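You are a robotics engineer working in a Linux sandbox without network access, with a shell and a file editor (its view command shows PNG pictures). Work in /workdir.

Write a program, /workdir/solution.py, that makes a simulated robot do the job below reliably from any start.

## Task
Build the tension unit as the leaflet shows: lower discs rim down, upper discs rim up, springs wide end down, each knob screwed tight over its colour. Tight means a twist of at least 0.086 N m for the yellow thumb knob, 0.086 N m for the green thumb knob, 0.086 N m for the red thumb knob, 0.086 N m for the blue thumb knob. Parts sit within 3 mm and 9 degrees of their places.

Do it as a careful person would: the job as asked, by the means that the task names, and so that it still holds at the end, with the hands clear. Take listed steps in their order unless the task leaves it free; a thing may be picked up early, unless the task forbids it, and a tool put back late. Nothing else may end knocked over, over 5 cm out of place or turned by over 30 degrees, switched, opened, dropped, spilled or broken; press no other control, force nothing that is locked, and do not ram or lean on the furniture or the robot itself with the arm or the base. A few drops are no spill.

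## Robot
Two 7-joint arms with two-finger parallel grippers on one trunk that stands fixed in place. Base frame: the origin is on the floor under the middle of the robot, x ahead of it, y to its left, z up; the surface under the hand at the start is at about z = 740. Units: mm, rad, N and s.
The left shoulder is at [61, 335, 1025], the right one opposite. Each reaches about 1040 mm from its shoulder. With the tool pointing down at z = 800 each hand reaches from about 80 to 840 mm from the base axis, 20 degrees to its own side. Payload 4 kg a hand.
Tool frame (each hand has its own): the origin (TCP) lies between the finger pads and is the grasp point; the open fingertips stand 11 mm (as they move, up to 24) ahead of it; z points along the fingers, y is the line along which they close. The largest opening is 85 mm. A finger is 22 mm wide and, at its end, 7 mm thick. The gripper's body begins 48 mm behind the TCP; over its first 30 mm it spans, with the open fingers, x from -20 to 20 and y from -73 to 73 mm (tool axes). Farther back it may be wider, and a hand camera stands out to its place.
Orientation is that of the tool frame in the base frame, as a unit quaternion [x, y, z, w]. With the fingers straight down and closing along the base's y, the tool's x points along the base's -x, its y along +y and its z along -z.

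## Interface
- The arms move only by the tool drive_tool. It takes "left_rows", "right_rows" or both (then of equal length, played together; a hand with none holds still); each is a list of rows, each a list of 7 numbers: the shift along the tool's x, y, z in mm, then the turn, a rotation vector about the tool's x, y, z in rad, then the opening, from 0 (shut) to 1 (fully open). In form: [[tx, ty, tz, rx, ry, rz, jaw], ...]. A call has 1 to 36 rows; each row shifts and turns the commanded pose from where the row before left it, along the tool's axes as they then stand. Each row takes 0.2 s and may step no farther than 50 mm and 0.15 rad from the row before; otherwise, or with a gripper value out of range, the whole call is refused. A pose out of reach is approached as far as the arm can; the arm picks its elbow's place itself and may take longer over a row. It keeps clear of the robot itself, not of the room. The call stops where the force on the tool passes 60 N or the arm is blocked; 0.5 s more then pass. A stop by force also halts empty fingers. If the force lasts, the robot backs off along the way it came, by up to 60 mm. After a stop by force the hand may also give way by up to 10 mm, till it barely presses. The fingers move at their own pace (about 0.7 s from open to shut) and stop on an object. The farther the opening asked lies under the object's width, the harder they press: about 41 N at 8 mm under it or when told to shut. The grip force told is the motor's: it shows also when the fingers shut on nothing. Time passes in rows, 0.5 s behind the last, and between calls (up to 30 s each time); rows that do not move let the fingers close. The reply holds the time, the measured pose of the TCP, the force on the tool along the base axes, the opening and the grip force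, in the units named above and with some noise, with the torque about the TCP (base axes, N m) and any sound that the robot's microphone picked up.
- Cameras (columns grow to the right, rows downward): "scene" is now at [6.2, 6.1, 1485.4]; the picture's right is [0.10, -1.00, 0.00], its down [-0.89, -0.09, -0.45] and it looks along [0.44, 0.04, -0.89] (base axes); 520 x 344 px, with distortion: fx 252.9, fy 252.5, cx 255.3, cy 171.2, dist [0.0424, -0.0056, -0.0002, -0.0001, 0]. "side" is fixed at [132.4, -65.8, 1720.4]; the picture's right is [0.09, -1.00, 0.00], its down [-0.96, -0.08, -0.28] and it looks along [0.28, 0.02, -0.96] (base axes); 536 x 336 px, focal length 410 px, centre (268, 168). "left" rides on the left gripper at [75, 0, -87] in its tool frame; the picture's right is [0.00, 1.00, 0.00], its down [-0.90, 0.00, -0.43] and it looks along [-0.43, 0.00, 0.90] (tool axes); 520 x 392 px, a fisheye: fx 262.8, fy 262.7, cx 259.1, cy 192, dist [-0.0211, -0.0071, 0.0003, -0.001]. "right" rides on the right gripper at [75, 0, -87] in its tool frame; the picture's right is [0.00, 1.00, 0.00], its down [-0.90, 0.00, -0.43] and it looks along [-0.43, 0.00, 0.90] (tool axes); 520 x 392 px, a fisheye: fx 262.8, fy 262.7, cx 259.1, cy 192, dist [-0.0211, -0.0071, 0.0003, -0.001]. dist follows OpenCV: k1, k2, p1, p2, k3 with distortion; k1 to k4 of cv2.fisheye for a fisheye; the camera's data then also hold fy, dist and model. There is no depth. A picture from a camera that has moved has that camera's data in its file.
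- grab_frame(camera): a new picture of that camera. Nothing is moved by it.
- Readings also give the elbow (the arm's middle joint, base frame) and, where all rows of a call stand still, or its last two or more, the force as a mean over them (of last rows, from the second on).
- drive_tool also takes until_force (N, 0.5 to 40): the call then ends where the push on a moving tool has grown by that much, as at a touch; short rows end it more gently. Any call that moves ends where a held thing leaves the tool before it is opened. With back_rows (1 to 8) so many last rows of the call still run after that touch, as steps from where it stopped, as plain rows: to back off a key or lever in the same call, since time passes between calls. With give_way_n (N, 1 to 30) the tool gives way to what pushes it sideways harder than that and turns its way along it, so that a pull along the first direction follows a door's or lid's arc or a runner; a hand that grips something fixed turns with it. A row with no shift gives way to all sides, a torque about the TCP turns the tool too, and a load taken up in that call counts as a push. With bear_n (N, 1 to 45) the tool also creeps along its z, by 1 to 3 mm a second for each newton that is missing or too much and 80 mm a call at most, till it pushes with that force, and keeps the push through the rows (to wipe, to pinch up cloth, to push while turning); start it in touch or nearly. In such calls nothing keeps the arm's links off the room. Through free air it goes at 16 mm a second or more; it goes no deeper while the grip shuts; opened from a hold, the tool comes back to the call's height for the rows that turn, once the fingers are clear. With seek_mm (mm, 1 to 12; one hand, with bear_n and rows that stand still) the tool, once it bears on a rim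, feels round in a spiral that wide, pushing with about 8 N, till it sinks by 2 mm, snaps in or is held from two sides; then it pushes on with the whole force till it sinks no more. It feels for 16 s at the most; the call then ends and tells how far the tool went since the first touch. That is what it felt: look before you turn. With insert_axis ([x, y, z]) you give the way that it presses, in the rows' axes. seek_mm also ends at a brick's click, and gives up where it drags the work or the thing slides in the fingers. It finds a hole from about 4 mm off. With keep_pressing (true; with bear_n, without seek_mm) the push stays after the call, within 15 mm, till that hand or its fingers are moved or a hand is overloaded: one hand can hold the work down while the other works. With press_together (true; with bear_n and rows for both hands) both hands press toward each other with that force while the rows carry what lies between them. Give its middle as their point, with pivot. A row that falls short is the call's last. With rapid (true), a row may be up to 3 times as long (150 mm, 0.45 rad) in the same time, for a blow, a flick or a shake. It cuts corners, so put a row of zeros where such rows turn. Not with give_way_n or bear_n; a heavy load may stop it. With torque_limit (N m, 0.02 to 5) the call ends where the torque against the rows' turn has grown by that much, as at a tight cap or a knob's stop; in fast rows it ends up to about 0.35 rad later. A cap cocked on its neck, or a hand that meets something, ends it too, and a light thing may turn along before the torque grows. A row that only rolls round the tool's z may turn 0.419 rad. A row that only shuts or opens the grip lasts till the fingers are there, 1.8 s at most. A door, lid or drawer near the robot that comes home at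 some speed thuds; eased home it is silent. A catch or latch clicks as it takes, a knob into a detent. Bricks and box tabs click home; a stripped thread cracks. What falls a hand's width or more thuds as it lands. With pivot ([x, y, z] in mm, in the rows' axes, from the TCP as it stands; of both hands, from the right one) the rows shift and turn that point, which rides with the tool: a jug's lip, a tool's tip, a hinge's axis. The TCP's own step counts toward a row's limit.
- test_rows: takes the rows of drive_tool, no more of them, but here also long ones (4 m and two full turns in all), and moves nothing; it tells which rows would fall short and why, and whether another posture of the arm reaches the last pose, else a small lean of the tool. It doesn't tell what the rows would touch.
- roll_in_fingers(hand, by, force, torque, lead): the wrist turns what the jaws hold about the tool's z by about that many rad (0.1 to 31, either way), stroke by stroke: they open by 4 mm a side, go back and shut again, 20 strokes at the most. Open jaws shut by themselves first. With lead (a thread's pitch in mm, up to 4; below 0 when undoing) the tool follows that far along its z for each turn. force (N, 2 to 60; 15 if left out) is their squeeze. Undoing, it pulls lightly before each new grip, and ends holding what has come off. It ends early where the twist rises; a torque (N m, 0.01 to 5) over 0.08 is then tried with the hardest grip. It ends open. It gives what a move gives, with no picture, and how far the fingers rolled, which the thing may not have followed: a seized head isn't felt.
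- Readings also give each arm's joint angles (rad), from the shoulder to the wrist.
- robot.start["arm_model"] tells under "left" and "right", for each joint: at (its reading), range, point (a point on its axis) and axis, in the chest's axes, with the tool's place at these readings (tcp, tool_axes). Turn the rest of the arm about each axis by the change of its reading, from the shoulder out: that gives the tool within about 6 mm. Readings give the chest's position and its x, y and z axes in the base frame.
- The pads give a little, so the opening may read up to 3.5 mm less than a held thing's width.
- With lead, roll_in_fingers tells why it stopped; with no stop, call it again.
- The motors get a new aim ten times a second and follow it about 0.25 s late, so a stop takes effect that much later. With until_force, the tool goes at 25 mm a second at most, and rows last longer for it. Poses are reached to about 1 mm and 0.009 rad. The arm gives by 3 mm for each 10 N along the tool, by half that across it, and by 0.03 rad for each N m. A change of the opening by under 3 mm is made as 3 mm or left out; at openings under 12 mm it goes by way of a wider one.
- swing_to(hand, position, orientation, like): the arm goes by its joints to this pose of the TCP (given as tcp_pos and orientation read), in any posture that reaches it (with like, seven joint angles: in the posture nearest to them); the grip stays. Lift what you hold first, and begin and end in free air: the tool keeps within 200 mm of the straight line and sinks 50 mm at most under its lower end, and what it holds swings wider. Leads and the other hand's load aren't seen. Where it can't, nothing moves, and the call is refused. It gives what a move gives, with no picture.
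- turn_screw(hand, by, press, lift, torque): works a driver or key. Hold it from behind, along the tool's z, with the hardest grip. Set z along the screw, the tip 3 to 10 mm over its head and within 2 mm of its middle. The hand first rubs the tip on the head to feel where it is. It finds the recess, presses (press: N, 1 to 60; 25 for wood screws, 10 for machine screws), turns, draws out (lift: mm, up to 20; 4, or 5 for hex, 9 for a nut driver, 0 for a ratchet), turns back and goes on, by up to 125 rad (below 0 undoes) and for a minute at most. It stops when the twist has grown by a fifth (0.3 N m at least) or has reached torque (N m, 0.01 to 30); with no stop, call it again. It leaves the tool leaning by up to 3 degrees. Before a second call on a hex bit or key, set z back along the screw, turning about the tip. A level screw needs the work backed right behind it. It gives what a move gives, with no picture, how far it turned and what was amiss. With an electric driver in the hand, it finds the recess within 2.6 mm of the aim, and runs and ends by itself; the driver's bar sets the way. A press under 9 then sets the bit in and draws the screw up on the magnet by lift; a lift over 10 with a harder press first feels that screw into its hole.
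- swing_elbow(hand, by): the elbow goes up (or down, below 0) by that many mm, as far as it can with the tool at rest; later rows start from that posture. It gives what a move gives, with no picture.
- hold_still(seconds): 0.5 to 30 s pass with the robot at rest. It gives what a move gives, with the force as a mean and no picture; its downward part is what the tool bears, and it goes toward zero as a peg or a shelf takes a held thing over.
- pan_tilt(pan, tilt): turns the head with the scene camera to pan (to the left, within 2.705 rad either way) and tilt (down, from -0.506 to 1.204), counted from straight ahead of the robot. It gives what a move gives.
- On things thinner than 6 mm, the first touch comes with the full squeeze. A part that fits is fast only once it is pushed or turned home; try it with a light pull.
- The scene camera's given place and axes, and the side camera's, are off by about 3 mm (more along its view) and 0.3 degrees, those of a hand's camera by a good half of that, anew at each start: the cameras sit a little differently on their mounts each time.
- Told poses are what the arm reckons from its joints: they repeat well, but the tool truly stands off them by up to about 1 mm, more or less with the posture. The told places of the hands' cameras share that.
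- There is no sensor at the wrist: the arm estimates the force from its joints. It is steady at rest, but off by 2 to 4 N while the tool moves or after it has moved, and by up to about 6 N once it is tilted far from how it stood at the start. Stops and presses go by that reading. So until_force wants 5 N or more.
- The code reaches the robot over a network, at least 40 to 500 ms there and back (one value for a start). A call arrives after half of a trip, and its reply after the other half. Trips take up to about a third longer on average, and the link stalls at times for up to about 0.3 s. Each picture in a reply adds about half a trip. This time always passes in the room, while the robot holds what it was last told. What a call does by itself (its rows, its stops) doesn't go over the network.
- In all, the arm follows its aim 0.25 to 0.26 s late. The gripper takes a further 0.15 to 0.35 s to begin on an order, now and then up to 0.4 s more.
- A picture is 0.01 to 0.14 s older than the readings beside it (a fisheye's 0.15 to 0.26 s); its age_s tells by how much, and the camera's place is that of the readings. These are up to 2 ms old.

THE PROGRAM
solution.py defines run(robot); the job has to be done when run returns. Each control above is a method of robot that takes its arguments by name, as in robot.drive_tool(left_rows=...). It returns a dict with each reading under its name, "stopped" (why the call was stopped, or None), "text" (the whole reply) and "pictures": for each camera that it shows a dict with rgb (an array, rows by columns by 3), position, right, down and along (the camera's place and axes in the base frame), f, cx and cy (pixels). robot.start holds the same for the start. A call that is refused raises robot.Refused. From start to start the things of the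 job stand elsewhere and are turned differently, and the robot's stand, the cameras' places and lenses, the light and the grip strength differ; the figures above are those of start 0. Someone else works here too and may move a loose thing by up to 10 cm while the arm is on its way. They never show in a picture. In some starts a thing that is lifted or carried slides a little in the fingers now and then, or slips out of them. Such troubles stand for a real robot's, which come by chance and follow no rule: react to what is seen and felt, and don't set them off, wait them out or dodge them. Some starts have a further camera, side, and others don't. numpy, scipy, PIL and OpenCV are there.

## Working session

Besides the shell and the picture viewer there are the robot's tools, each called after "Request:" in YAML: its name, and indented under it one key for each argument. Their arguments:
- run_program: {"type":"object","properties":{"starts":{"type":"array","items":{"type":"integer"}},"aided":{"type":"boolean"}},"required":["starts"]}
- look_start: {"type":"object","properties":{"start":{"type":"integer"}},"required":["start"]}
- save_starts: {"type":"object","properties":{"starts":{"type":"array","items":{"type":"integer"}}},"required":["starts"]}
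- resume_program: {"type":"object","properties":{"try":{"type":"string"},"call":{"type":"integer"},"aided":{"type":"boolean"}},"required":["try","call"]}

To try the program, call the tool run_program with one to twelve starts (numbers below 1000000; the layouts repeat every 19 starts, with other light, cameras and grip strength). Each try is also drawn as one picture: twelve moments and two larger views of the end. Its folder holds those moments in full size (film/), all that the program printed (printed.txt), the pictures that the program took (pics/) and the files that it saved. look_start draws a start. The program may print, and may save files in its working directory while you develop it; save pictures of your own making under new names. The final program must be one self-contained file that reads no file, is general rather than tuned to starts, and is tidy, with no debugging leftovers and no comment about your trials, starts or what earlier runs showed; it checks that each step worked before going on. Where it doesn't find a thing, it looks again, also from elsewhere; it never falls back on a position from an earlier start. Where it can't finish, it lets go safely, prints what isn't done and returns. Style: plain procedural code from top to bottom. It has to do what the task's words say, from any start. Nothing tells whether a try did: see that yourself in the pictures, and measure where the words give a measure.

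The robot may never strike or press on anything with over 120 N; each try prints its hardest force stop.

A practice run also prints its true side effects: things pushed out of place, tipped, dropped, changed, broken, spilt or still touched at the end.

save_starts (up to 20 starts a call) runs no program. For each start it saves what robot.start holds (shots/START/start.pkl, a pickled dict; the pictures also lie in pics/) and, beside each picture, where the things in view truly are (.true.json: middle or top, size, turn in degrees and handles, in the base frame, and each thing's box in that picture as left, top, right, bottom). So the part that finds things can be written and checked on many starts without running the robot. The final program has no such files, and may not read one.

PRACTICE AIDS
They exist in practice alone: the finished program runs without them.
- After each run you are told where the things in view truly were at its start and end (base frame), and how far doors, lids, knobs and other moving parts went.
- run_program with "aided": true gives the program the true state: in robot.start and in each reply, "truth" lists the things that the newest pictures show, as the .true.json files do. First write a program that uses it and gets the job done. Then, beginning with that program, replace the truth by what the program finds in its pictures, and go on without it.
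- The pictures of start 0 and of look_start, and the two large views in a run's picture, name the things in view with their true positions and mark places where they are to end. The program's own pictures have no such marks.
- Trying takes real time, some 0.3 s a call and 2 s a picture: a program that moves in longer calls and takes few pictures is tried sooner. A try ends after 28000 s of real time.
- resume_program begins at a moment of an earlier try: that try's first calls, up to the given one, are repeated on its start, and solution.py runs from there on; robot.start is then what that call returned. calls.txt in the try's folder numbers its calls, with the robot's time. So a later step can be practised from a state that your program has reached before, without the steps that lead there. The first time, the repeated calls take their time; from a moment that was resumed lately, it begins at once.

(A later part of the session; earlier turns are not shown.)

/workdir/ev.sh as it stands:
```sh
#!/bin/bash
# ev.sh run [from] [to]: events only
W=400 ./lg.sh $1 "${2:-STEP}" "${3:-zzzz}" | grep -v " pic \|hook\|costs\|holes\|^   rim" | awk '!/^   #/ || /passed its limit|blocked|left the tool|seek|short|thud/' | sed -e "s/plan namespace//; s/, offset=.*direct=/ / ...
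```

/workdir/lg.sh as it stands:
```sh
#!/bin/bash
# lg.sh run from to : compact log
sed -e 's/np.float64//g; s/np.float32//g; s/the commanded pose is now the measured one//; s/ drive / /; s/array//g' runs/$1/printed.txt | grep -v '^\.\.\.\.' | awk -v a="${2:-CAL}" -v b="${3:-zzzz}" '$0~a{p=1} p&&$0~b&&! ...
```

Request:
run_program:
  starts: [14,16,17,18]

```text
start 14: the program ran to its end; ended at 645 s after 322 calls; force stops 0; side effects: none; picture: runs/030_start14/film.png
truly, at the start (base frame, mm): eyelet bar middle [370.0, 120.0, 750.0], turned -66.0 degrees; tension disc middle [334.0, 300.0, 758.0], turned 107.0 degrees; tension disc middle [320.0, 348.0, 761.0], turned 107.0 degrees; tension spring middle [334.0, -45.0, 757.0], turned -94.0 degrees; tension disc middle [384.0, 315.0, 758.0], turned 107.0 degrees; tension disc middle [370.0, 363.0, 761.0], turned 107.0 degrees; tension spring middle [385.0, -49.0, 757.0], turned -94.0 degrees; tension disc middle [434.0, 330.0, 758.0], turned 107.0 degrees; tension disc middle [419.0, 378.0, 761.0], turned 107.0 degrees; tension spring middle [437.0, -52.0, 757.0], turned -94.0 degrees; tension disc middle [484.0, 345.0, 758.0], turned 107.0 degrees; tension disc middle [469.0, 393.0, 761.0], turned 107.0 degrees; tension spring middle [489.0, -56.0, 757.0], turned -94.0 degrees; yellow thumb knob middle [435.0, -118.0, 757.0], turned 52.0 degrees; green thumb knob middle [276.0, 54.0, 749.0], turned -143.0 degrees; red thumb knob middle [609.0, -112.0, 749.0], turned 108.0 degrees
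truly, at the end (base frame, mm): eyelet bar middle [496.0, 141.0, 778.0], turned -90.0 degrees; tension disc middle [467.0, 218.0, 775.0], turned -36.0 degrees; tension disc middle [467.0, 62.0, 775.0], turned -78.0 degrees; tension spring middle [334.0, -45.0, 757.0], turned -94.0 degrees; tension disc middle [467.0, 166.0, 775.0], turned -1.0 degrees; tension disc middle [468.0, 166.0, 780.0], turned 34.0 degrees; tension spring middle [385.0, -49.0, 757.0], turned -94.0 degrees; tension disc middle [467.0, 219.0, 780.0], turned 176.0 degrees; tension disc middle [483.0, 148.0, 777.0], turned -90.0 degrees; tension spring middle [437.0, -52.0, 757.0], turned -94.0 degrees; tension disc middle [467.0, 114.0, 775.0], turned 84.0 degrees; tension disc middle [467.0, 114.0, 780.0], turned 86.0 degrees; tension spring middle [489.0, -56.0, 757.0], turned -94.0 degrees; yellow thumb knob middle [435.0, -118.0, 757.0], turned 52.0 degrees; green thumb knob middle [276.0, 54.0, 749.0], turned -143.0 degrees; red thumb knob middle [609.0, -112.0, 749.0], turned 108.0 degrees
pring at red, spring at blue, knob at yellow, knob at green, knob at red, knob at blue (the part is not found)
   #322 t=644.6 drive r n=23  [289.7, -590.5, 1009.1] yaw -1.442 z(0.001 0.002) op 85.1 g 0.1 F [-0.5, 0.5, 0.0] Tz -0.12 q [-0.5   1.82  0.09  1.17  2.45] 
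cpu 50.0
....................................................................................................
....................................................................................................
....................................................................................................
....................................................................................................
....................................................................................................
....................................................................................................
....................................................................................................
....................................................................................................
....................................................................................................
....................................................................................................
....................................................................................................
....................................................................................................
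....................................................................................................
....................................................................................................
....................................................................................................
....................................................................................................
....................................................................................................
....................................................................................................
....................................................................................................
....................................................................................................
....................................................................................................
....................................................................................................

start 16: the program ran to its end; ended at 885 s after 505 calls; force stops 0; side effects: none; picture: runs/030_start16/film.png
truly, at the start (base frame, mm): eyelet bar middle [351.0, 206.0, 750.0], turned 114.0 degrees; tension disc middle [367.0, 398.0, 758.0], turned 99.0 degrees; tension disc middle [358.0, 447.0, 761.0], turned 99.0 degrees; tension spring middle [360.0, -3.0, 757.0], turned -87.0 degrees; tension disc middle [418.0, 406.0, 758.0], turned 99.0 degrees; tension disc middle [410.0, 455.0, 761.0], turned 99.0 degrees; tension spring middle [412.0, 0.0, 757.0], turned -87.0 degrees; tension disc middle [469.0, 415.0, 758.0], turned 99.0 degrees; tension disc middle [461.0, 464.0, 761.0], turned 99.0 degrees; tension spring middle [464.0, 2.0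, 757.0], turned -87.0 degrees; tension disc middle [520.0, 423.0, 758.0], turned 99.0 degrees; tension disc middle [512.0, 472.0, 761.0], turned 99.0 degrees; tension spring middle [516.0, 5.0, 757.0], turned -87.0 degrees; yellow thumb knob middle [467.0, -48.0, 757.0], turned -87.0 degrees; green thumb knob middle [303.0, 77.0, 749.0], turned 132.0 degrees; red thumb knob middle [535.0, 68.0, 749.0], turned -20.0 degrees
truly, at the end (base frame, mm): eyelet bar middle [496.0, 191.0, 778.0], turned 90.0 degrees; tension disc middle [467.0, 216.0, 780.0], turned -5.0 degrees; tension disc middle [467.0, 165.0, 775.0], turned -79.0 degrees; tension spring middle [468.0, 164.0, 788.0], turned -59.0 degrees; tension disc middle [467.0, 269.0, 775.0], turned -4.0 degrees; tension disc middle [467.0, 113.0, 775.0], turned -88.0 degrees; tension spring middle [407.0, 181.0, 746.0], turned -2.0 degrees; tension disc middle [467.0, 217.0, 775.0], turned 55.0 degrees; tension disc middle [467.0, 165.0, 780.0], turned -7.0 degrees; tension spring middle [468.0, 217.0, 788.0], turned -75.0 degrees; tension disc middle [467.0, 269.0, 780.0], turned 39.0 degrees; tension disc middle [467.0, 113.0, 780.0], turned -7.0 degrees; tension spring middle [467.0, 269.0, 788.0], turned -77.0 degrees; yellow thumb knob middle [467.0, -47.0, 757.0], turned -87.0 degrees; green thumb knob middle [303.0, 77.0, 749.0], turned 132.0 degrees; red thumb knob middle [535.0, 68.0, 749.0], turned -20.0 degrees
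done: spring at blue, knob at yellow, knob at green, knob at red, knob at blue (it did not work in many attempts)
   #505 t=885.0 drive l n=21  [289.3, 589.2, 1011.2] yaw 1.443 z(0.002 0.004) op 27.4 g 0.0 F [-0.1, -1.0, 0.3] Tz 0.0 q [-0.69  1.82  0.13  1.18  2.4 ] 
cpu 85.1
....................................................................................................
....................................................................................................
....................................................................................................
....................................................................................................
....................................................................................................
....................................................................................................
....................................................................................................
....................................................................................................
....................................................................................................
....................................................................................................
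....................................................................................................
....................................................................................................
....................................................................................................
....................................................................................................
....................................................................................................
....................................................................................................
....................................................................................................
....................................................................................................
....................................................................................................
....................................................................................................
....................................................................................................
....................................................................................................

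start 17: the program ran to its end; ended at 846 s after 445 calls; force stops 0; side effects: tu spring1 on the floor; picture: runs/030_start17/film.png
truly, at the start (base frame, mm): eyelet bar middle [410.0, 174.0, 750.0], turned 86.0 degrees; tension disc middle [353.0, 379.0, 758.0], turned 71.0 degrees; tension disc middle [369.0, 426.0, 761.0], turned 71.0 degrees; tension spring middle [392.0, -46.0, 757.0], turned -91.0 degrees; tension disc middle [402.0, 362.0, 758.0], turned 71.0 degrees; tension disc middle [418.0, 410.0, 761.0], turned 71.0 degrees; tension spring middle [444.0, -47.0, 757.0], turned -91.0 degrees; tension disc middle [452.0, 346.0, 758.0], turned 71.0 degrees; tension disc middle [468.0, 393.0, 761.0], turned 71.0 degrees; tension spring middle [496.0, -48.0, 757.0], turned -91.0 degrees; tension disc middle [501.0, 329.0, 758.0], turned 71.0 degrees; tension disc middle [517.0, 377.0, 761.0], turned 71.0 degrees; tension spring middle [548.0, -49.0, 757.0], turned -91.0 degrees; yellow thumb knob middle [495.0, -98.0, 757.0], turned -91.0 degrees; green thumb knob middle [362.0, 120.0, 749.0], turned -29.0 degrees; red thumb knob middle [642.0, -126.0, 749.0], turned 166.0 degrees
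truly, at the end (base frame, mm): eyelet bar middle [546.0, 140.0, 778.0], turned 90.0 degrees; tension disc middle [517.0, 218.0, 780.0], turned -53.0 degrees; tension disc middle [517.0, 114.0, 778.0], turned -6.0 degrees; tension spring middle [518.0, 218.0, 788.0], turned -161.0 degrees; tension disc middle [525.0, 135.0, 770.0], turned 128.0 degrees; tension disc middle [517.0, 62.0, 780.0], turned 87.0 degrees; tension spring middle [151.0, 156.0, 9.0], turned 30.0 degrees; tension disc middle [517.0, 166.0, 775.0], turned 73.0 degrees; tension disc middle [518.0, 166.0, 780.0], turned 22.0 degrees; tension spring middle [517.0, 167.0, 788.0], turned -126.0 degrees; tension disc middle [517.0, 218.0, 775.0], turned 55.0 degrees; tension disc middle [517.0, 63.0, 775.0], turned -74.0 degrees; tension spring middle [470.0, 125.0, 746.0], turned 7.0 degrees; yellow thumb knob middle [495.0, -98.0, 757.0], turned -91.0 degrees; green thumb knob middle [363.0, 118.0, 749.0], turned -24.0 degrees; red thumb knob middle [642.0, -126.0, 749.0], turned 166.0 degrees
, spring at blue, knob at yellow, knob at green, knob at red, knob at blue (it did not work in many attempts)
   #445 t=845.9 drive r n=14  [291.0, -589.9, 1009.9] yaw -1.436 z(-0.003 0.003) op 27.2 g 0.0 F [0.1, -2.2, -0.9] Tz 0.01 q [ 0.22  1.83 -0.03  1.18  2.59] 
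cpu 81.9
....................................................................................................
....................................................................................................
....................................................................................................
....................................................................................................
....................................................................................................
....................................................................................................
....................................................................................................
....................................................................................................
....................................................................................................
....................................................................................................
....................................................................................................
....................................................................................................
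....................................................................................................
....................................................................................................
....................................................................................................
....................................................................................................
....................................................................................................
....................................................................................................
....................................................................................................
....................................................................................................
....................................................................................................
....................................................................................................

start 18: the program ran to its end; ended at 991 s after 510 calls; force stops 0; side effects: none; picture: runs/030_start18/film.png
truly, at the start (base frame, mm): eyelet bar middle [387.0, 80.0, 750.0], turned 100.0 degrees; tension disc middle [368.0, 279.0, 758.0], turned 98.0 degrees; tension disc middle [361.0, 329.0, 761.0], turned 98.0 degrees; tension spring middle [399.0, -90.0, 757.0], turned -90.0 degrees; tension disc middle [420.0, 287.0, 758.0], turned 98.0 degrees; tension disc middle [413.0, 336.0, 761.0], turned 98.0 degrees; tension spring middle [451.0, -90.0, 757.0], turned -90.0 degrees; tension disc middle [471.0, 294.0, 758.0], turned 98.0 degrees; tension disc middle [464.0, 343.0, 761.0], turned 98.0 degrees; tension spring middle [503.0, -90.0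, 757.0], turned -90.0 degrees; tension disc middle [523.0, 301.0, 758.0], turned 98.0 degrees; tension disc middle [516.0, 350.0, 761.0], turned 98.0 degrees; tension spring middle [555.0, -90.0, 757.0], turned -90.0 degrees; yellow thumb knob middle [503.0, -140.0, 757.0], turned -90.0 degrees; green thumb knob middle [343.0, -169.0, 749.0], turned -146.0 degrees; red thumb knob middle [646.0, -112.0, 749.0], turned -88.0 degrees
truly, at the end (base frame, mm): eyelet bar middle [546.0, 90.0, 778.0], turned -90.0 degrees; tension disc middle [517.0, 168.0, 775.0], turned 11.0 degrees; tension disc middle [518.0, 12.0, 775.0], turned -84.0 degrees; tension spring middle [518.0, 168.0, 788.0], turned -58.0 degrees; tension disc middle [517.0, 115.0, 775.0], turned 95.0 degrees; tension disc middle [518.0, 116.0, 780.0], turned -5.0 degrees; tension spring middle [517.0, 12.0, 788.0], turned -81.0 degrees; tension disc middle [517.0, 168.0, 780.0], turned 102.0 degrees; tension disc middle [517.0, 64.0, 780.0], turned -2.0 degrees; tension spring middle [517.0, 116.0, 788.0], turned -157.0 degrees; tension disc middle [517.0, 64.0, 775.0], turned 92.0 degrees; tension disc middle [517.0, 12.0, 780.0], turned 79.0 degrees; tension spring middle [517.0, 64.0, 788.0], turned -1.0 degrees; yellow thumb knob middle [517.0, 168.0, 811.0], turned 158.0 degrees; green thumb knob middle [517.0, 116.0, 811.0], turned -13.0 degrees; red thumb knob middle [517.0, 64.0, 811.0], turned -131.0 degrees
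aw 1.479 z(-0.003 0.000) op 33.2 g 0.0 F [0.2, 0.4, 0.7] Tz -0.13 q [ 1.11  1.36 -0.94  1.3  -1.67] 
ALL DONE
   #510 t=990.4 drive r n=31  [288.9, -590.2, 1011.5] yaw -1.445 z(-0.002 0.001) op 33.2 g 0.0 F [0.0, 1.7, -0.4] Tz -0.11 q [ 0.67  1.85 -0.09  1.19  2.67] 
cpu 73.9
....................................................................................................
....................................................................................................
....................................................................................................
....................................................................................................
....................................................................................................
....................................................................................................
....................................................................................................
....................................................................................................
....................................................................................................
....................................................................................................
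....................................................................................................
....................................................................................................
....................................................................................................
....................................................................................................
....................................................................................................
....................................................................................................
....................................................................................................
....................................................................................................
....................................................................................................
....................................................................................................
....................................................................................................
....................................................................................................
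```

```bash
cd /workdir; W=150 ./ev.sh 030_start14 "STEP" | grep -v "hands\|near (" | head -120
```

```text
STEP eyelet bar
 bar [390.03 71.59 751.46 348.72 166.47 751.45] 103.48
 (cost=(6.86), pose=([369.38, 119.03, 767.45, 1.98, 0. , 0. ]), pitch=(0.0) True)
 DROP at row 4 of 15
LOST [404.5 140.4 806.4 1.57 0. -0. ]
 stray 0.07 [496.4 146. 770.31]
 bar [402.75 82.64 750.04 393.22 186.23 750.76] 104.02
 (cost=(13.92), pose=([397.99, 134.43, 766.4 , 1.66, 0. , 0. ]), pitch=(0.0) True)
STEP lower disc at yellow
 fit disc [334.02 299.77 758.54] [0. 0. 1.] misfit 0.01
 (cost=(5.63), pose=([334.02, 299.77, 776.54, 1.82, 0. , 0. ]), pitch=(0.0) True)
 DROP at row 5 of 25
LOST [361.8 267.8 806. 1.08 0. -0. ]
 stray 0.01 [446.46 45.96 770.31]
 fit disc [354.06 270.5 742.74] [0. 0. 1.] misfit 0.03
 (cost=(9.85), pose=([356.04, 263.82, 765.84, 1.86, 0.04, -0.13]), pitch=(-0.14) True)
 #84 t=165.2 l n=4 [355.2, 264.1, 764.7] yaw 1.86 z(0.04 -0.13) op 30.3 g 0.1 F [1.1, 0.7, 0.7] Tz -0.15 q [-0.33 2.38 0.4 0.15 0.78] [' 2 (left hand)
STEP lower disc at green
 fit disc [383.88 315.13 758.54] [0. 0. 1.] misfit 0.01
 (cost=(9.84), pose=([384.1 , 314.45, 776.52, 1.88, -0.01, 0.04]), pitch=(0.04) True)
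STEP lower disc at red
 fit disc [432.87 329.86 758.54] [0. 0. 1.] misfit 0.01
 (cost=(3.88), pose=([432.87, 329.86, 776.54, 0.11, 0. , 0. ]), pitch=(0.0) True)
 DROP at row 13 of 17
LOST [466.3 114.5 854.4 -0.12 0.01 -0. ]
 stray 0.47 [444.43 89.96 770.31]
 clear [444.43 89.96 793.31 1.51 0. 0. ] 2.07
 set down ((-108.53), ([350.4 , 151.98, 765.04, -0.44, 0. , 0. ]), ([350.4 , 151.98, 740.04]))
 stray 0.01 [454.36 195.97 770.31]
 fit disc [351.66 150.73 740.41] [-0. -0. -1.] misfit 0.00
 fit disc [483.3 344.88 758.54] [0. 0. 1.] misfit 0.01
 (cost=(15.32), pose=([483.3 , 344.88, 776.54, 0.28, 0. , 0. ]), pitch=(0.0) True)
STEP lower disc at blue
 fit disc [319.46 346.93 761.54] [-0. -0. -1.] misfit 0.03
 fit disc [369.44 361.67 761.54] [-0. -0. -1.] misfit 0.06
 fit disc [419.19 375.88 761.54] [-0. -0. -1.] misfit 0.06
 fit disc [469.02 392.65 761.54] [-0. -0. -1.] misfit 0.01
 near None
 near None
 fit disc [319.65 347.61 761.54] [-0. -0. -1.] misfit 0.05
 (cost=(189.53), pose=([324.98, 335.85, 774.08, 2. , -0.33, 0.73]), pitch=(-2.34) False)
 set down ((19.83), ([333.03, 96. , 758.06, 1.18, -0.5 , -1.2 ]), ([326.4 , 79.98, 740.04]))
 DROP at row 18 of 21
 fit disc [333.55 79.95 742.5 ] [0. 0. 1.] misfit 0.01
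 (cost=(1.48), pose=([333.55, 79.95, 764.54, -0.63, 0. , 0. ]), pitch=(0.0) True)
LOST [466.45 61.98 800.35 -0.08 0. 0. ]
STEP upper disc at yellow
 fit disc [351.75 150.8 741.11] [-0. -0. -1.] misfit 0.01
 (cost=(0.55), pose=([351.75, 150.8 , 764.54, -0.44, 0. , 0. ]), pitch=(0.0) True)
STEP upper disc at green
 fit disc [368.79 361.51 761.54] [-0. -0. -1.] misfit 0.05
 (cost=(3.28), pose=([368.79, 361.51, 779.54, 1.9 , 0. , 0. ]), pitch=(0.0) True)
 DROP at row 13 of 26
LOST [400.1 190.1 806.2 0.23 0. -0. ]
 stray 0.01 [446.46 45.96 770.31]
 fit disc [398.17 215.24 740.5 ] [-0. -0. -1.] misfit 0.00
 (cost=(0.75), pose=([398.17, 215.24, 764.54, -0.22, 0. , 0. ]), pitch=(0.0) True)
STEP upper disc at red
 fit disc [418.12 376.49 761.54] [-0. -0. -1.] misfit 0.09
 (cost=(3.09), pose=([418.12, 376.49, 779.54, 1.8 , 0. , 0. ]), pitch=(0.0) True)
 DROP at row 24 of 28
LOST [466.8 114.8 854. -0.12 0. -0. ]
 stray 0.20 [482.4 145.99 770.31]
 clear [482.4 145.99 793.31 5.03 0. -0. ] 156.18
 fit disc [467.96 392.76 761.54] [-0. -0. -1.] misfit 0.03
 (cost=(2.17), pose=([467.96, 392.76, 779.54, 0.27, 0. , 0. ]), pitch=(0.0) True)
STEP upper disc at blue
 near None
 near None
 stray 0.19 [478.9 148.69 769.76]
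 clear [472.78 155.29 792.76 -0.82 0. -0. ] 170.61
Not done: upper disc at blue, spring at yellow, spring at green, spring at red, spring at blue, knob at yellow, knob at green, knob at red, knob at bl
cpu 50.0
```

```bash
cd /workdir; W=150 ./ev.sh 030_start16 "STEP" | grep -v "hands\|near (" | head -150
```

```text
STEP eyelet bar
 bar [372.6 159.35 751.77 330.36 253.33 753.13] 103.04
 (cost=(6.43), pose=([351.48, 206.34, 768.45, 1.99, 0. , 0. ]), pitch=(0.0) True)
 DROP at row 8 of 15
LOST [436. 191. 854.9 1.57 -0. -0. ]
 stray 0.07 [496.98 196.81 770.51]
 bar [404.24 139.19 751.05 405.74 243.06 751.05] 103.88
 (cost=(18.61), pose=([404.99, 191.13, 767.05, 1.56, 0. , 0. ]), pitch=(0.0) True)
STEP lower disc at yellow
 fit disc [366.76 397.85 758.84] [0. 0. 1.] misfit 0.01
 (cost=(4.90), pose=([366.76, 397.85, 776.84, 1.76, 0. , 0. ]), pitch=(0.0) True)
 DROP at row 5 of 25
LOST [382.5 345.8 805.9 1.04 0. 0. ]
 stray 0.01 [449.04 136.76 770.51]
 fit disc [391.06 353.56 740.53] [-0. -0. -1.] misfit 0.01
 fit disc [418.02 405.98 758.84] [0. 0. 1.] misfit 0.01
 (cost=(4.90), pose=([418.02, 405.98, 776.84, 1.75, 0. , 0. ]), pitch=(0.0) True)
 #91 t=163.6 l n=2  SEEK [466.1, 268.3, 792.0] yaw -0.03 z(0.00 -0.00) op 23.7 g 22.7 F [1.4, -2.2, 1.5] Tz 0.15 q [-0.74 1.95 0.78 0.74 2.31] ['the l
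STEP lower disc at green
 fit disc [469.22 414.63 758.84] [0. 0. 1.] misfit 0.01
 (cost=(5.34), pose=([469.22, 414.63, 776.84, 0.32, 0. , 0. ]), pitch=(0.0) True)
 DROP at row 14 of 18
LOST [467.3 216.5 853.5 -0.03 0. 0. ]
 stray 0.32 [444.92 260.76 770.51]
 clear [441.93 260.96 793.51 -0.07 0. -0. ] 6.12
 set down ((-108.53), ([350.99, 178.78, 765.34, -0.37, 0. , 0. ]), ([350.99, 178.78, 740.34]))
 stray 0.33 [444.92 260.76 770.51]
 clear [441.93 260.96 793.51 -0.07 0. -0. ] 6.12
 #140 t=247.9 l n=5 [441.5, 260.0, 791.8] yaw -0.07 z(-0.00 0.00) op 24.8 g 3.5 F [-2.3, -1.0, 0.9] Tz -0.1 q [-0.77 2.02 0.81 0.72 2.27] [' 5 (left h
 set down ((-103.85), ([350.99, 250.78, 765.34, -0.16, 0. , 0. ]), ([350.99, 250.78, 740.34]))
 stray 0.01 [447.04 138.76 770.51]
 fit disc [351.51 251.12 742.79] [0. 0. 1.] misfit 0.01
 (cost=(1.70), pose=([351.51, 251.12, 764.84, -0.15, 0. , 0. ]), pitch=(0.0) True)
STEP lower disc at red
 fit disc [520.47 423.68 758.84] [0. 0. 1.] misfit 0.01
 (cost=(14.99), pose=([520.47, 423.68, 776.84, 0.31, 0. , 0. ]), pitch=(0.0) True)
 DROP at row 11 of 20
LOST [404.2 164.7 830.5 -0.14 0. 0.01]
 stray 0.01 [449.04 136.76 770.51]
 fit disc [391.5 192.88 740.47] [-0. -0. -1.] misfit 0.00
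 fit disc [358.17 446.19 761.84] [-0. -0. -1.] misfit 0.04
 fit disc [409.21 454.4 761.84] [-0. -0. -1.] misfit 0.03
 fit disc [460.28 463.06 761.84] [-0. -0. -1.] misfit 0.03
 fit disc [512.09 472.65 761.84] [-0. -0. -1.] misfit 0.02
 fit disc [357.41 446.19 761.84] [-0. -0. -1.] misfit 0.04
 (cost=(189.13), pose=([363.3 , 434.7 , 774.38, 2.04, -0.37, 0.71]), pitch=(-2.34) False)
 set down ((1.53), ([331.63, 243.49, 758.36, 1.3 , -0.35, -1.25]), ([326.99, 226.78, 740.34]))
 fit disc [329.41 239.18 742.61] [0. 0. 1.] misfit 0.01
 (cost=(1.21), pose=([329.41, 239.18, 764.84, -0.22, 0. , 0. ]), pitch=(0.0) True)
STEP lower disc at blue
 fit disc [409.53 454.53 761.84] [-0. -0. -1.] misfit 0.05
 (cost=(188.93), pose=([413.53, 442.25, 774.38, 1.89, -0.25, 0.76]), pitch=(-2.34) False)
 set down ((17.67), ([331.8 , 147.44, 758.36, 1.29, -0.36, -1.25]), ([326.99, 130.78, 740.34]))
 fit disc [331.59 145.95 742.67] [0. 0. 1.] misfit 0.00
 (cost=(1.09), pose=([331.59, 145.95, 764.84, -0.48, 0. , 0. ]), pitch=(0.0) True)
STEP upper disc at yellow
 fit disc [391.2 193.19 741.01] [-0. -0. -1.] misfit 0.01
 (cost=(0.36), pose=([391.2 , 193.19, 764.84, -0.28, 0. , 0. ]), pitch=(0.0) True)
 DROP at row 7 of 12
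LOST [467.2 269.2 854.2 -0.03 0. 0. ]
 stray 0.02 [455.04 134.77 770.51]
 fit disc [400.12 274.02 740.91] [-0. -0. -1.] misfit 0.01
 (cost=(0.36), pose=([400.12, 274.02, 764.84, -0.05, 0. , 0. ]), pitch=(0.0) True)
STEP upper disc at green
 fit disc [390.39 352.83 742.27] [-0. -0. -1.] misfit 0.02
 (cost=(2.50), pose=([390.39, 352.83, 764.84, 1.48, 0. , 0. ]), pitch=(0.0) True)
 DROP at row 15 of 23
LOST [404.7 216.7 854.6 -0.03 0. -0. ]
 stray 0.01 [453.04 134.77 770.51]
 fit disc [406.73 216.59 740.29] [-0. -0. -1.] misfit 0.01
 (cost=(0.55), pose=([406.73, 216.59, 764.84, -0.2 , 0. , 0. ]), pitch=(0.0) True)
STEP upper disc at red
 fit disc [459.77 463.43 761.84] [-0. -0. -1.] misfit 0.04
 (cost=(2.31), pose=([459.77, 463.43, 779.84, 1.61, 0. , 0. ]), pitch=(0.0) True)
STEP upper disc at blue
 fit disc [510.81 473.07 761.84] [-0. -0. -1.] misfit 0.01
 (cost=(11.25), pose=([510.81, 473.07, 779.84, 1.72, 0. , 0. ]), pitch=(0.0) True)
STEP spring at yellow
 fit spring [516.68 6.02 757.68] [0. 0. 1.] misfit 0.02
 (cost=(0.94), pose=([516.68, 6.02, 774.68, -0.11, 0. , 0. ]), pitch=(0.0) True)
STEP spring at green
 fit spring [464.92 3.69 756.2 ] [0. 0. 1.] misfit 0.03
 (cost=(0.48), pose=([464.92, 3.69, 773.2 , -0.56, 0. , 0. ]), pitch=(0.0) True)
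STEP spring at red
 fit spring [412.75 0.95 757.06] [0. 0. 1.] misfit 0.02
 (cost=(0.48), pose=([412.75, 0.95, 774.06, -0.64, 0. , 0. ]), pitch=(0.0) True)
 DROP at row 8 of 16
LOST [405. 165. 854.5 -0.27 -0. 0. ]
 stray 0.02 [463.04 132.78 770.51]
 fit spring [406.81 182.31 746.39] [ 0.15 0.98 -0.11] misfit 0.06
 (cost=(157.32), pose=([406.94, 183.15, 765.36, 4.56, -0.01, -0.05]), pitch=(-1.62) False)
MISSED
 fit spring [360.66 -1.9 756.91] [0. 0. 1.] misfit 0.01
 (cost=(2.79), pose=([360.66, -1.9 , 773.91, -0.72, 0. , 0. ]), pitch=(0.0) True)
STEP spring at blue
 near None
 near None
 fit spring [ 273.39 -103.84 745.96] [ 0.97 -0.18 -0.13] misfit 0.64
 fit spring [406.68 181.54 745.88] [ 0.15 0.98 -0.11] misfit 0.07
 (cost=(165.38), pose=([407.41, 186.51, 767.02, 4.57, -0.04, -0.3 ]), pitch=(-1.38) False)
MISSED
 fit spring [ 281.78 -103.59 749.79] [0. 0. 1.] misfit 0.80
 near None
 near None
 near None
 near None
 near None
 near None
 near None
 near None
 near None
 near None
 near None
Not done: spring at blue, knob at yellow, knob at green, knob at red, knob at blue (it did not work in many attempts)
cpu 85.1
```

```bash
cd /workdir; W=150 ./ev.sh 030_start17 "STEP" | grep -v "hands\|near (" | head -150
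```

```text
STEP eyelet bar
 bar [406.43 122.88 750.44 413.61 226.5 750.44] 103.87
 (cost=(5.81), pose=([410.02, 174.69, 766.44, 1.5 , 0. , 0. ]), pitch=(0.0) True)
STEP lower disc at yellow
 fit disc [501.97 329.51 758.23] [0. 0. 1.] misfit 0.01
 (cost=(5.62), pose=([501.97, 329.51, 776.23, 0.11, 0. , 0. ]), pitch=(0.0) True)
STEP lower disc at green
 fit disc [451.71 346.42 758.23] [0. 0. 1.] misfit 0.04
 (cost=(3.98), pose=([451.71, 346.42, 776.23, 0.15, 0. , 0. ]), pitch=(0.0) True)
STEP lower disc at red
 fit disc [402.13 363.16 758.23] [0. 0. 1.] misfit 0.03
 (cost=(5.30), pose=([402.13, 363.16, 776.23, 0.21, 0. , 0. ]), pitch=(0.0) True)
STEP lower disc at blue
 fit disc [353. 380.17 758.23] [0. 0. 1.] misfit 0.02
 (cost=(16.03), pose=([353. , 380.17, 776.23, 1.32, 0. , 0. ]), pitch=(0.0) True)
 DROP at row 12 of 21
LOST [454.4 62.8 830. -0.03 0. 0. ]
 stray 0.35 [525.24 136.4 770.17]
 clear [522.09 144.83 793.17 1.93 -0. 0. ] 127.05
 fit disc [416.35 103.01 740.03] [-0. -0. -1.] misfit 0.03
 fit disc [516.41 376.93 761.23] [-0. -0. -1.] misfit 0.03
 fit disc [467.48 393.44 761.23] [-0. -0. -1.] misfit 0.05
 fit disc [417.93 410.35 761.23] [-0. -0. -1.] misfit 0.04
 fit disc [368.66 427. 761.23] [-0. -0. -1.] misfit 0.04
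 fit disc [516.78 377.36 761.23] [-0. -0. -1.] misfit 0.03
 (cost=(192.71), pose=([512.99, 365.69, 774.4 , 1.26, 0.23, 0.71]), pitch=(-2.39) False)
 set down ((27.67), ([360.48, 48.16, 757.75, 1.14, -0.54, -1.18]), ([353.24, 32.4 , 739.73]))
 fit disc [354.07 47.52 742. ] [0. 0. 1.] misfit 0.04
 (cost=(1.31), pose=([354.07, 47.52, 764.23, -0.65, 0. , 0. ]), pitch=(0.0) True)
STEP upper disc at yellow
 fit disc [416.01 103.27 740.81] [-0. -0. -1.] misfit 0.03
 (cost=(0.36), pose=([416.01, 103.27, 764.23, -0.45, 0. , 0. ]), pitch=(0.0) True)
 DROP at row 2 of 13
LOST [455.3 218.5 805.7 -0.13 0. -0. ]
 stray 0.35 [525.24 136.4 770.17]
 clear [522.09 144.83 793.17 1.93 -0. 0. ] 127.05
 fit disc [428.64 138.8 740.11] [-0. -0. -1.] misfit 0.04
 (cost=(0.36), pose=([428.64, 138.8 , 764.23, -0.37, 0. , 0. ]), pitch=(0.0) True)
STEP upper disc at green
 fit disc [467.13 393.72 761.23] [-0. -0. -1.] misfit 0.06
 (cost=(3.34), pose=([467.13, 393.72, 779.23, 1.18, 0. , 0. ]), pitch=(0.0) True)
STEP upper disc at red
 fit disc [417.89 409.29 761.23] [-0. -0. -1.] misfit 0.06
 (cost=(2.11), pose=([417.89, 409.29, 779.23, 1.24, 0. , 0. ]), pitch=(0.0) True)
 DROP at row 17 of 21
LOST [517.5 115.2 854.1 -0.07 0. -0. ]
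 stray 0.34 [525.24 138.4 770.17]
 clear [522.06 146.81 793.17 1.93 -0. 0. ] 127.05
 fit disc [412.56 152.29 742.32] [0. 0. 1.] misfit 0.03
 fit disc [368.77 427.12 761.23] [-0. -0. -1.] misfit 0.03
 (cost=(1.92), pose=([368.77, 427.12, 779.23, 1.2 , 0. , 0. ]), pitch=(0.0) True)
STEP upper disc at blue
 fit disc [412.82 152.11 742.13] [0. 0. 1.] misfit 0.03
 (cost=(221.23), pose=([415.96, 150.95, 766.41, -0.35, 0.28, -0.1 ]), pitch=(-2.84) False)
 set down ((64.79), ([402.95, 248.8 , 759.75, 1.5 , -0.08, -1.19]), ([401.24, 224.4 , 739.73]))
 fit disc [411.85 152.67 741.76] [0. 0. 1.] misfit 0.03
 (cost=(221.23), pose=([414.99, 151.51, 766.41, -0.35, 0.28, -0.1 ]), pitch=(-2.84) False)
 set down ((64.79), ([402.98, 249.16, 759.75, 1.5 , -0.08, -1.19]), ([401.24, 224.4 , 739.73]))
 fit disc [376.58 243.27 740. ] [-0. -0. -1.] misfit 0.03
 (cost=(0.75), pose=([376.58, 243.27, 764.23, -0.16, 0. , 0. ]), pitch=(0.0) True)
STEP spring at yellow
 fit spring [390.94 -44.79 757.48] [0. 0. 1.] misfit 0.03
 (cost=(2.89), pose=([390.94, -44.79, 774.48, 0.96, 0. , 0. ]), pitch=(0.0) True)
STEP spring at green
 fit spring [443.12 -45.85 756.71] [0. 0. 1.] misfit 0.03
 (cost=(0.44), pose=([443.12, -45.85, 773.71, -0.66, 0. , 0. ]), pitch=(0.0) True)
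 DROP at row 11 of 15
LOST [517.2 166.9 853. -0.23 0. -0. ]
 stray 0.67 [495.25 150.4 770.17]
 clear [492.25 150.52 793.17 3.1 -0. 0. ] 9.5
 set down ((-107.71), ([425.24, 152.4 , 764.73, -0.34, 0. , 0. ]), ([425.24, 152.4 , 739.73]))
 stray 0.58 [531.24 140.4 770.17]
 clear [526.93 148.29 793.17 2.07 -0. 0. ] 172.61
 fit spring [418.99 154.89 745.7 ] [ 0.54 0.83 -0.12] misfit 0.06
 (cost=(82.41), pose=([422.58, 160.45, 766.62, 4.14, -0.22, -0.34]), pitch=(-1.29) False)
 set down ((-101.74), ([385.99, 220.1 , 757.93, 1.15, -0.52, -1.18]), ([377.24, 200.4 , 739.73]))
 #318 t=597.4 l n=32 [386.4, 196.4, 816.3] yaw 2.15 z(-0.34 -0.72) op 0.0 g 21.8 F [-1.3, -1.0, 0.1] Tz -0.25 q [-1.09 1.85 0.25 0.93 0.58] [' 21 (lef
 #319 t=598.9 l n=1 [386.6, 195.9, 816.6] yaw 2.16 z(-0.34 -0.72) op 28.8 g 0.1 F [-1.9, -1.2, 0.2] Tz -0.24 q [-1.09 1.85 0.25 0.93 0.58] ['heard: th
 fit spring [495.42 -46.87 756.73] [0. 0. 1.] misfit 0.02
 (cost=(1.80), pose=([495.42, -46.87, 773.73, 0.31, 0. , 0. ]), pitch=(0.0) True)
STEP spring at red
 fit spring [547.93 -47.88 756.37] [0. 0. 1.] misfit 0.02
 (cost=(13.80), pose=([548.51, -48.23, 773.35, -0.54, -0.03, 0.02]), pitch=(-0.04) True)
 DROP at row 9 of 18
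LOST [456.1 113.7 830.4 -0.33 -0.04 0.02]
 stray 0.59 [529.24 140.4 770.17]
 clear [528.53 143.31 793.17 1.81 -0. 0. ] 157.61
 fit spring [437.55 123.86 745.79] [-0.92 0.37 -0.14] misfit 0.02
 (cost=(71.01), pose=([431.43, 126.36, 766.62, -0.39, 0.37, -0.15]), pitch=(-1.31) False)
 set down ((-100.79), ([401.3 , 221.91, 757.75, 1.57, -0. , -1.3 ]), ([401.24, 200.4 , 739.73]))
 #358 t=667.0 l n=25 [431.1, 126.2, 811.5] yaw -0.38 z(0.36 -0.14) op 0.0 g 22.7 F [-0.4, -1.1, -0.6] Tz -0.13 q [-1.25 2.29 1.74 0.98 1.41] [' 2 (lef
 fit spring [472.78 124.07 749.06] [0. 0. 1.] misfit 0.15
 (cost=(45.47), pose=([472.78, 124.07, 766.06, 3.16, 0. , 0. ]), pitch=(0.0) True)
MISSED
 near None
 near None
 near None
 fit spring [472.42 124.93 749.74] [ 0.19 -0.15 0.97] misfit 0.18
 (cost=(107.15), pose=([476.93, 121.23, 766.55, 2.45, -0.27, 0.22]), pitch=(0.10) True)
MISSED
 fit spring [ 357.4 -153.9 746.03] [ 0.99 -0.03 -0.14] misfit 0.61
 near None
 fit spring [ 394.78 -154.31 746.26] [-0.97 -0.17 -0.15] misfit 0.60
 fit spring [ 413.46 -154.27 746.11] [-0.98 -0.13 -0.15] misfit 0.57
 fit spring [ 480.91 -153.92 746.11] [ 0.97 -0.18 -0.14] misfit 0.60
 fit spring [ 673.59 -155.66 748.31] [0. 0. 1.] misfit 0.72
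 fit spring [ 491.05 -154.38 746.06] [ 0.99 -0.04 -0.15] misfit 0.58
Not done: spring at red, spring at blue, knob at yellow, knob at green, knob at red, knob at blue (it did not work in many attempts)
cpu 81.9
```

```bash
cd /workdir; W=200 ./lg.sh 030_start16 "STEP spring at red" | grep -v "pic \|costs" | sed -n '8,75p'
```

```text
   plan namespace(cost=(0.48354022321797513), pose=([412.75,   0.95, 774.06,  -0.64,   0.  ,   0.  ]), pitch=(0.0), offset=([ 0.,  0., 17.]), direct=True)
   #383 t=659.8 l n=4  [412.6, 1.6, 796.8] yaw -0.637 z(-0.001 0.003) op 26.6 g 0.0 F [1.2, -1.8, 0.7] Tz -0.02 q [-1.03  1.68  0.98  1.06  2.24] 
   #384 t=661.4 l n=5 {'until_force': 12} [412.9, 0.4, 773.6] yaw -0.637 z(-0.001 0.003) op 26.6 g 0.1 F [-0.7, -1.1, 0.1] Tz 0.19 q [-0.99  1.7   1.01  1.02  2.22] 
   #385 t=662.8 l n=1  [413.3, 0.6, 773.8] yaw -0.637 z(-0.001 0.003) op 14.1 g 23.0 F [-0.4, -0.9, 0.0] Tz 0.01 q [-0.99  1.7   1.01  1.02  2.22] 
   DROP at row 8 of 16
   #387 t=667.4 l n=16  [405.0, 165.0, 854.5] yaw -0.275 z(-0.002 0.000) op 0.0 g 17.7 F [0.2, -0.3, 1.1] Tz -0.04 q [-1.12  1.97  0.83  0.98  2.15] 
LOST [405.   165.   854.5   -0.27  -0.     0.  ]
   #388 t=668.8 l n=4  [404.7, 204.6, 940.7] yaw -0.054 z(0.006 0.004) op 85.1 g 0.0 F [1.0, -1.3, 1.0] Tz -0.09 q [-1.26  1.9   0.62  1.13  2.2 ] 
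   #390 t=670.1 l n=3  [405.3, 124.4, 940.2] yaw -0.241 z(0.002 -0.002) op 84.7 g 0.0 F [0.6, -1.3, 0.6] Tz -0.03 q [-1.22  1.79  0.66  1.19  2.2 ] 
   #392 t=672.7 l n=7  [516.8, 266.1, 875.2] yaw 0.152 z(-0.002 -0.000) op 84.7 g 0.1 F [0.9, -0.9, -1.0] Tz -0.1 q [-1.03  1.69  0.76  1.11  2.19] 
   #394 t=674.9 l n=7  [487.4, 189.9, 875.5] yaw -0.020 z(-0.002 -0.002) op 85.1 g 0.1 F [0.2, -3.1, -1.6] Tz -0.03 q [-1.06  1.73  0.77  1.1   2.17] 
   #396 t=677.0 l n=7  [516.6, 115.9, 875.7] yaw 0.054 z(-0.000 0.002) op 84.7 g 0.1 F [1.4, -0.8, 0.6] Tz -0.07 q [-1.    1.53  0.77  1.18  2.04] 
   stray 0.022681815146938854 [463.04 132.78 770.51]
   hands [(8.1, 'left'), (29.3, 'right')]
   #398 t=680.3 l n=8  [422.4, 238.2, 854.2] yaw -0.297 z(0.004 -0.001) op 27.4 g 0.0 F [-0.5, -2.3, 0.8] Tz -0.09 q [-1.16  2.    0.87  0.98  2.33] 
   near (([2., 2., 0.]), 0.94)
   #400 t=681.8 l n=3  [405.3, 180.5, 854.4] yaw -0.295 z(0.004 0.001) op 27.4 g 0.2 F [0.0, -0.1, 0.8] Tz 0.02 q [-1.14  2.    0.85  0.97  2.19] 
   near (([-2.,  2.,  0.]), 0.9)
   fit spring [406.81 182.31 746.39] [ 0.15  0.98 -0.11] misfit 0.062 moved [ 3.82 -0.47 -5.94]
   plan namespace(cost=(157.32180424826913), pose=([406.94, 183.15, 765.36,   4.56,  -0.01,  -0.05]), pitch=(-1.627976684556529), offset=([ 0.1 , -0.  , 18.98]), direct=False)
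   #402 t=690.2 l n=36  [407.4, 183.4, 854.3] yaw -2.090 z(-0.007 -0.048) op 27.4 g 0.0 F [1.2, -0.7, -0.3] Tz 0.05 q [ 0.05  2.03 -0.11  0.68 -1.31] 
   #403 t=692.0 l n=6  [407.8, 183.9, 796.0] yaw -1.724 z(-0.007 -0.051) op 27.4 g 0.1 F [1.3, -1.1, 0.6] Tz 0.06 q [ 0.11  2.09 -0.23  0.5  -1.55] 
   #404 t=694.2 l n=7 {'until_force': 12} [407.3, 183.2, 773.8] yaw -1.724 z(-0.007 -0.051) op 26.6 g 0.1 F [0.9, -1.6, 1.5] Tz -0.04 q [ 0.1   2.1  -0.25  0.43 -1.53] ['stopped in row 7 (left hand): 
MISSED
   #405 t=695.0 l n=1  [407.3, 183.2, 773.8] yaw -1.724 z(-0.007 -0.051) op 26.6 g 0.1 F [0.9, -1.5, 1.3] Tz -0.04 q [ 0.1   2.1  -0.25  0.43 -1.53] 
   hands [(10.4, 'left'), (24.6, 'right')]
   #406 t=703.4 l n=36  [423.6, 17.4, 853.2] yaw 0.540 z(-0.003 -0.005) op 27.4 g 0.2 F [-2.2, -1.5, -2.1] Tz 0.0 q [-0.85  1.65  0.67  1.01  1.33] 
   #407 t=705.5 l n=8  [426.3, -7.3, 853.6] yaw -0.068 z(0.000 0.000) op 27.4 g 0.0 F [-1.5, -0.5, 0.8] Tz 0.02 q [-0.99  1.58  0.8   1.12  1.83] 
   near (([0., 2., 0.]), 0.81)
   #409 t=707.0 l n=3  [362.0, -3.2, 854.3] yaw -0.068 z(0.000 0.000) op 27.4 g 0.1 F [0.3, -2.3, 0.2] Tz -0.03 q [-1.    1.76  0.78  1.03  1.69] 
   near (([2., 2., 0.]), 0.95)
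   fit spring [360.66  -1.9  756.91] [0. 0. 1.] misfit 0.018 moved [-2.33 -0.68  4.57]
   plan namespace(cost=(2.7982242547266516), pose=([360.66,  -1.9 , 773.91,  -0.72,   0.  ,   0.  ]), pitch=(0.0), offset=([ 0.,  0., 17.]), direct=True)
   #411 t=710.6 l n=9  [360.3, -2.3, 796.9] yaw -0.719 z(-0.004 0.001) op 27.4 g 0.0 F [-1.0, -2.9, 1.5] Tz 0.05 q [-1.06  1.8   1.    1.02  2.17] 
   #412 t=712.2 l n=5 {'until_force': 12} [360.8, -2.3, 773.3] yaw -0.719 z(-0.006 0.002) op 26.6 g 0.2 F [0.0, -2.9, 2.5] Tz 0.02 q [-1.02  1.82  1.05  0.98  2.14] 
   #413 t=713.4 l n=1  [360.8, -2.2, 774.3] yaw -0.719 z(-0.006 0.002) op 14.1 g 22.8 F [0.0, -2.3, 1.8] Tz 0.03 q [-1.02  1.81  1.05  0.98  2.14] 
   #414 t=716.8 l n=14  [466.8, 164.9, 839.6] yaw -0.273 z(-0.001 0.004) op 14.1 g 22.8 F [1.5, -2.3, -0.6] Tz 0.09 q [-1.07  1.8   0.88  1.04  2.25] 
   #415 t=718.6 l n=6 {'until_force': 8} [465.9, 164.9, 811.6] yaw -0.273 z(-0.002 0.002) op 14.1 g 23.0 F [-1.6, -1.7, 0.1] Tz 0.1 q [-1.02  1.83  0.93  0.99  2.21] 
   #416 t=719.8 l n=1  [467.0, 165.4, 811.8] yaw -0.273 z(-0.002 0.002) op 23.3 g 0.0 F [-1.1, -1.4, 0.0] Tz 0.1 q [-1.02  1.83  0.93  0.99  2.21] 
STEP spring at blue
   hands [(86.4, 'left'), (105.9, 'right')]
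   #417 t=723.3 l n=12  [285.5, -41.4, 855.5] yaw -0.634 z(0.115 -0.084) op 27.4 g 0.1 F [1.0, -1.2, -0.2] Tz 0.02 q [-1.08  1.94  0.99  0.93  1.82] 
   near (([10., -8.,  0.]), 0.75)
   #419 t=724.8 l n=3  [248.9, -90.4, 855.3] yaw -0.640 z(0.114 -0.082) op 27.4 g 0.1 F [0.0, -2.6, 2.6] Tz 0.07 q [-1.05  1.84  0.98  0.98  1.75] 
   near (([ 28., -10.,   0.]), 0.73)
   hands [(8.7, 'left')]
   #421 t=730.2 l n=21  [282.8, 534.8, 853.5] yaw 1.514 z(-0.004 -0.001) op 27.4 g 0.1 F [0.6, -2.5, 0.2] Tz -0.07 q [-0.91  2.22  0.59  0.71  1.74] 
   near None
   hands [(22.5, 'left')]
   #423 t=732.4 l n=5  [365.1, 570.0, 855.1] yaw 1.619 z(-0.008 0.140) op 27.4 g 0.1 F [0.6, -2.1, -0.1] Tz -0.07 q [-0.75  2.04  0.74  0.77  1.41] 
   near None
   hands [(13.7, 'left'), (28.2, 'right')]
   #425 t=738.6 l n=24  [328.4, -68.4, 855.4] yaw -0.985 z(0.002 0.004) op 27.4 g 0.1 F [0.4, -2.5, -0.9] Tz 0.04 q [-1.22  1.64  0.98  1.25  2.35] 
   near (([-6.,  2.,  0.]), 0.76)
   #427 t=740.1 l n=3  [278.6, -101.6, 855.1] yaw -0.985 z(0.003 -0.006) op 27.4 g 0.1 F [1.4, -0.9, 0.5] Tz -0.01 q [-1.2   1.64  0.97  1.23  2.24] 
   near (([-6.,  0.,  0.]), 0.78)
   fit spring [ 273.39 -103.84  745.96] [ 0.97 -0.18 -0.13] misfit 0.643 moved [ 0.4  -2.62 -6.38]
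   hands [(8.0, 'left'), (28.8, 'right')]
   #429 t=744.3 l n=12  [424.0, 239.8, 854.5] yaw -0.289 z(-0.000 -0.002) op 27.4 g 0.1 F [-0.2, -1.4, 0.2] Tz -0.1 q [-1.26  2.    0.94  1.06  2.27] 
   near (([0.  , 0.  , 5.94]), 0.93)
   #431 t=745.8 l n=3  [406.5, 182.2, 855.0] yaw -0.289 z(-0.000 -0.002) op 27.4 g 0.0 F [0.0, -2.5, -2.0] Tz -0.06 q [-1.23  1.99  0.92  1.04  2.13] 
   near (([-4.  , -2.  ,  5.94]), 0.92)
   fit spring [406.68 181.54 745.88] [ 0.15  0.98 -0.11] misfit 0.073 moved [ 3.87  1.23 -6.46]
   plan namespace(cost=(165.38250170846936), pose=([407.41, 186.51, 767.02,   4.57,  -0.04,  -0.3 ]), pitch=(-1.3842106169267974), offset=([ 1.45, -0.  , 21.68]), direct=False)
   #433 t=754.3 l n=36  [407.3, 187.0, 856.8] yaw -2.085 z(-0.039 -0.269) op 27.4 g 0.1 F [0.9, -2.4, 0.9] Tz -0.07 q [-0.22  2.06 -0.3   0.65 -1.  ] 
   #434 t=756.1 l n=6  [408.2, 187.3, 799.7] yaw -1.723 z(-0.046 -0.295) op 27.4 g 0.1 F [0.8, -1.3, 0.5] Tz 0.08 q [-0.19  2.11 -0.43  0.49 -1.19] 
   #435 t=758.3 l n=7 {'until_force': 12} [407.6, 187.0, 774.8] yaw -1.723 z(-0.045 -0.294) op 27.4 g 0.0 F [-0.8, -1.2, 1.3] Tz -0.06 q [-0.21  2.12 -0.46  0.41 -1.15] ['stopped in row 7 (left hand):
MISSED
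```

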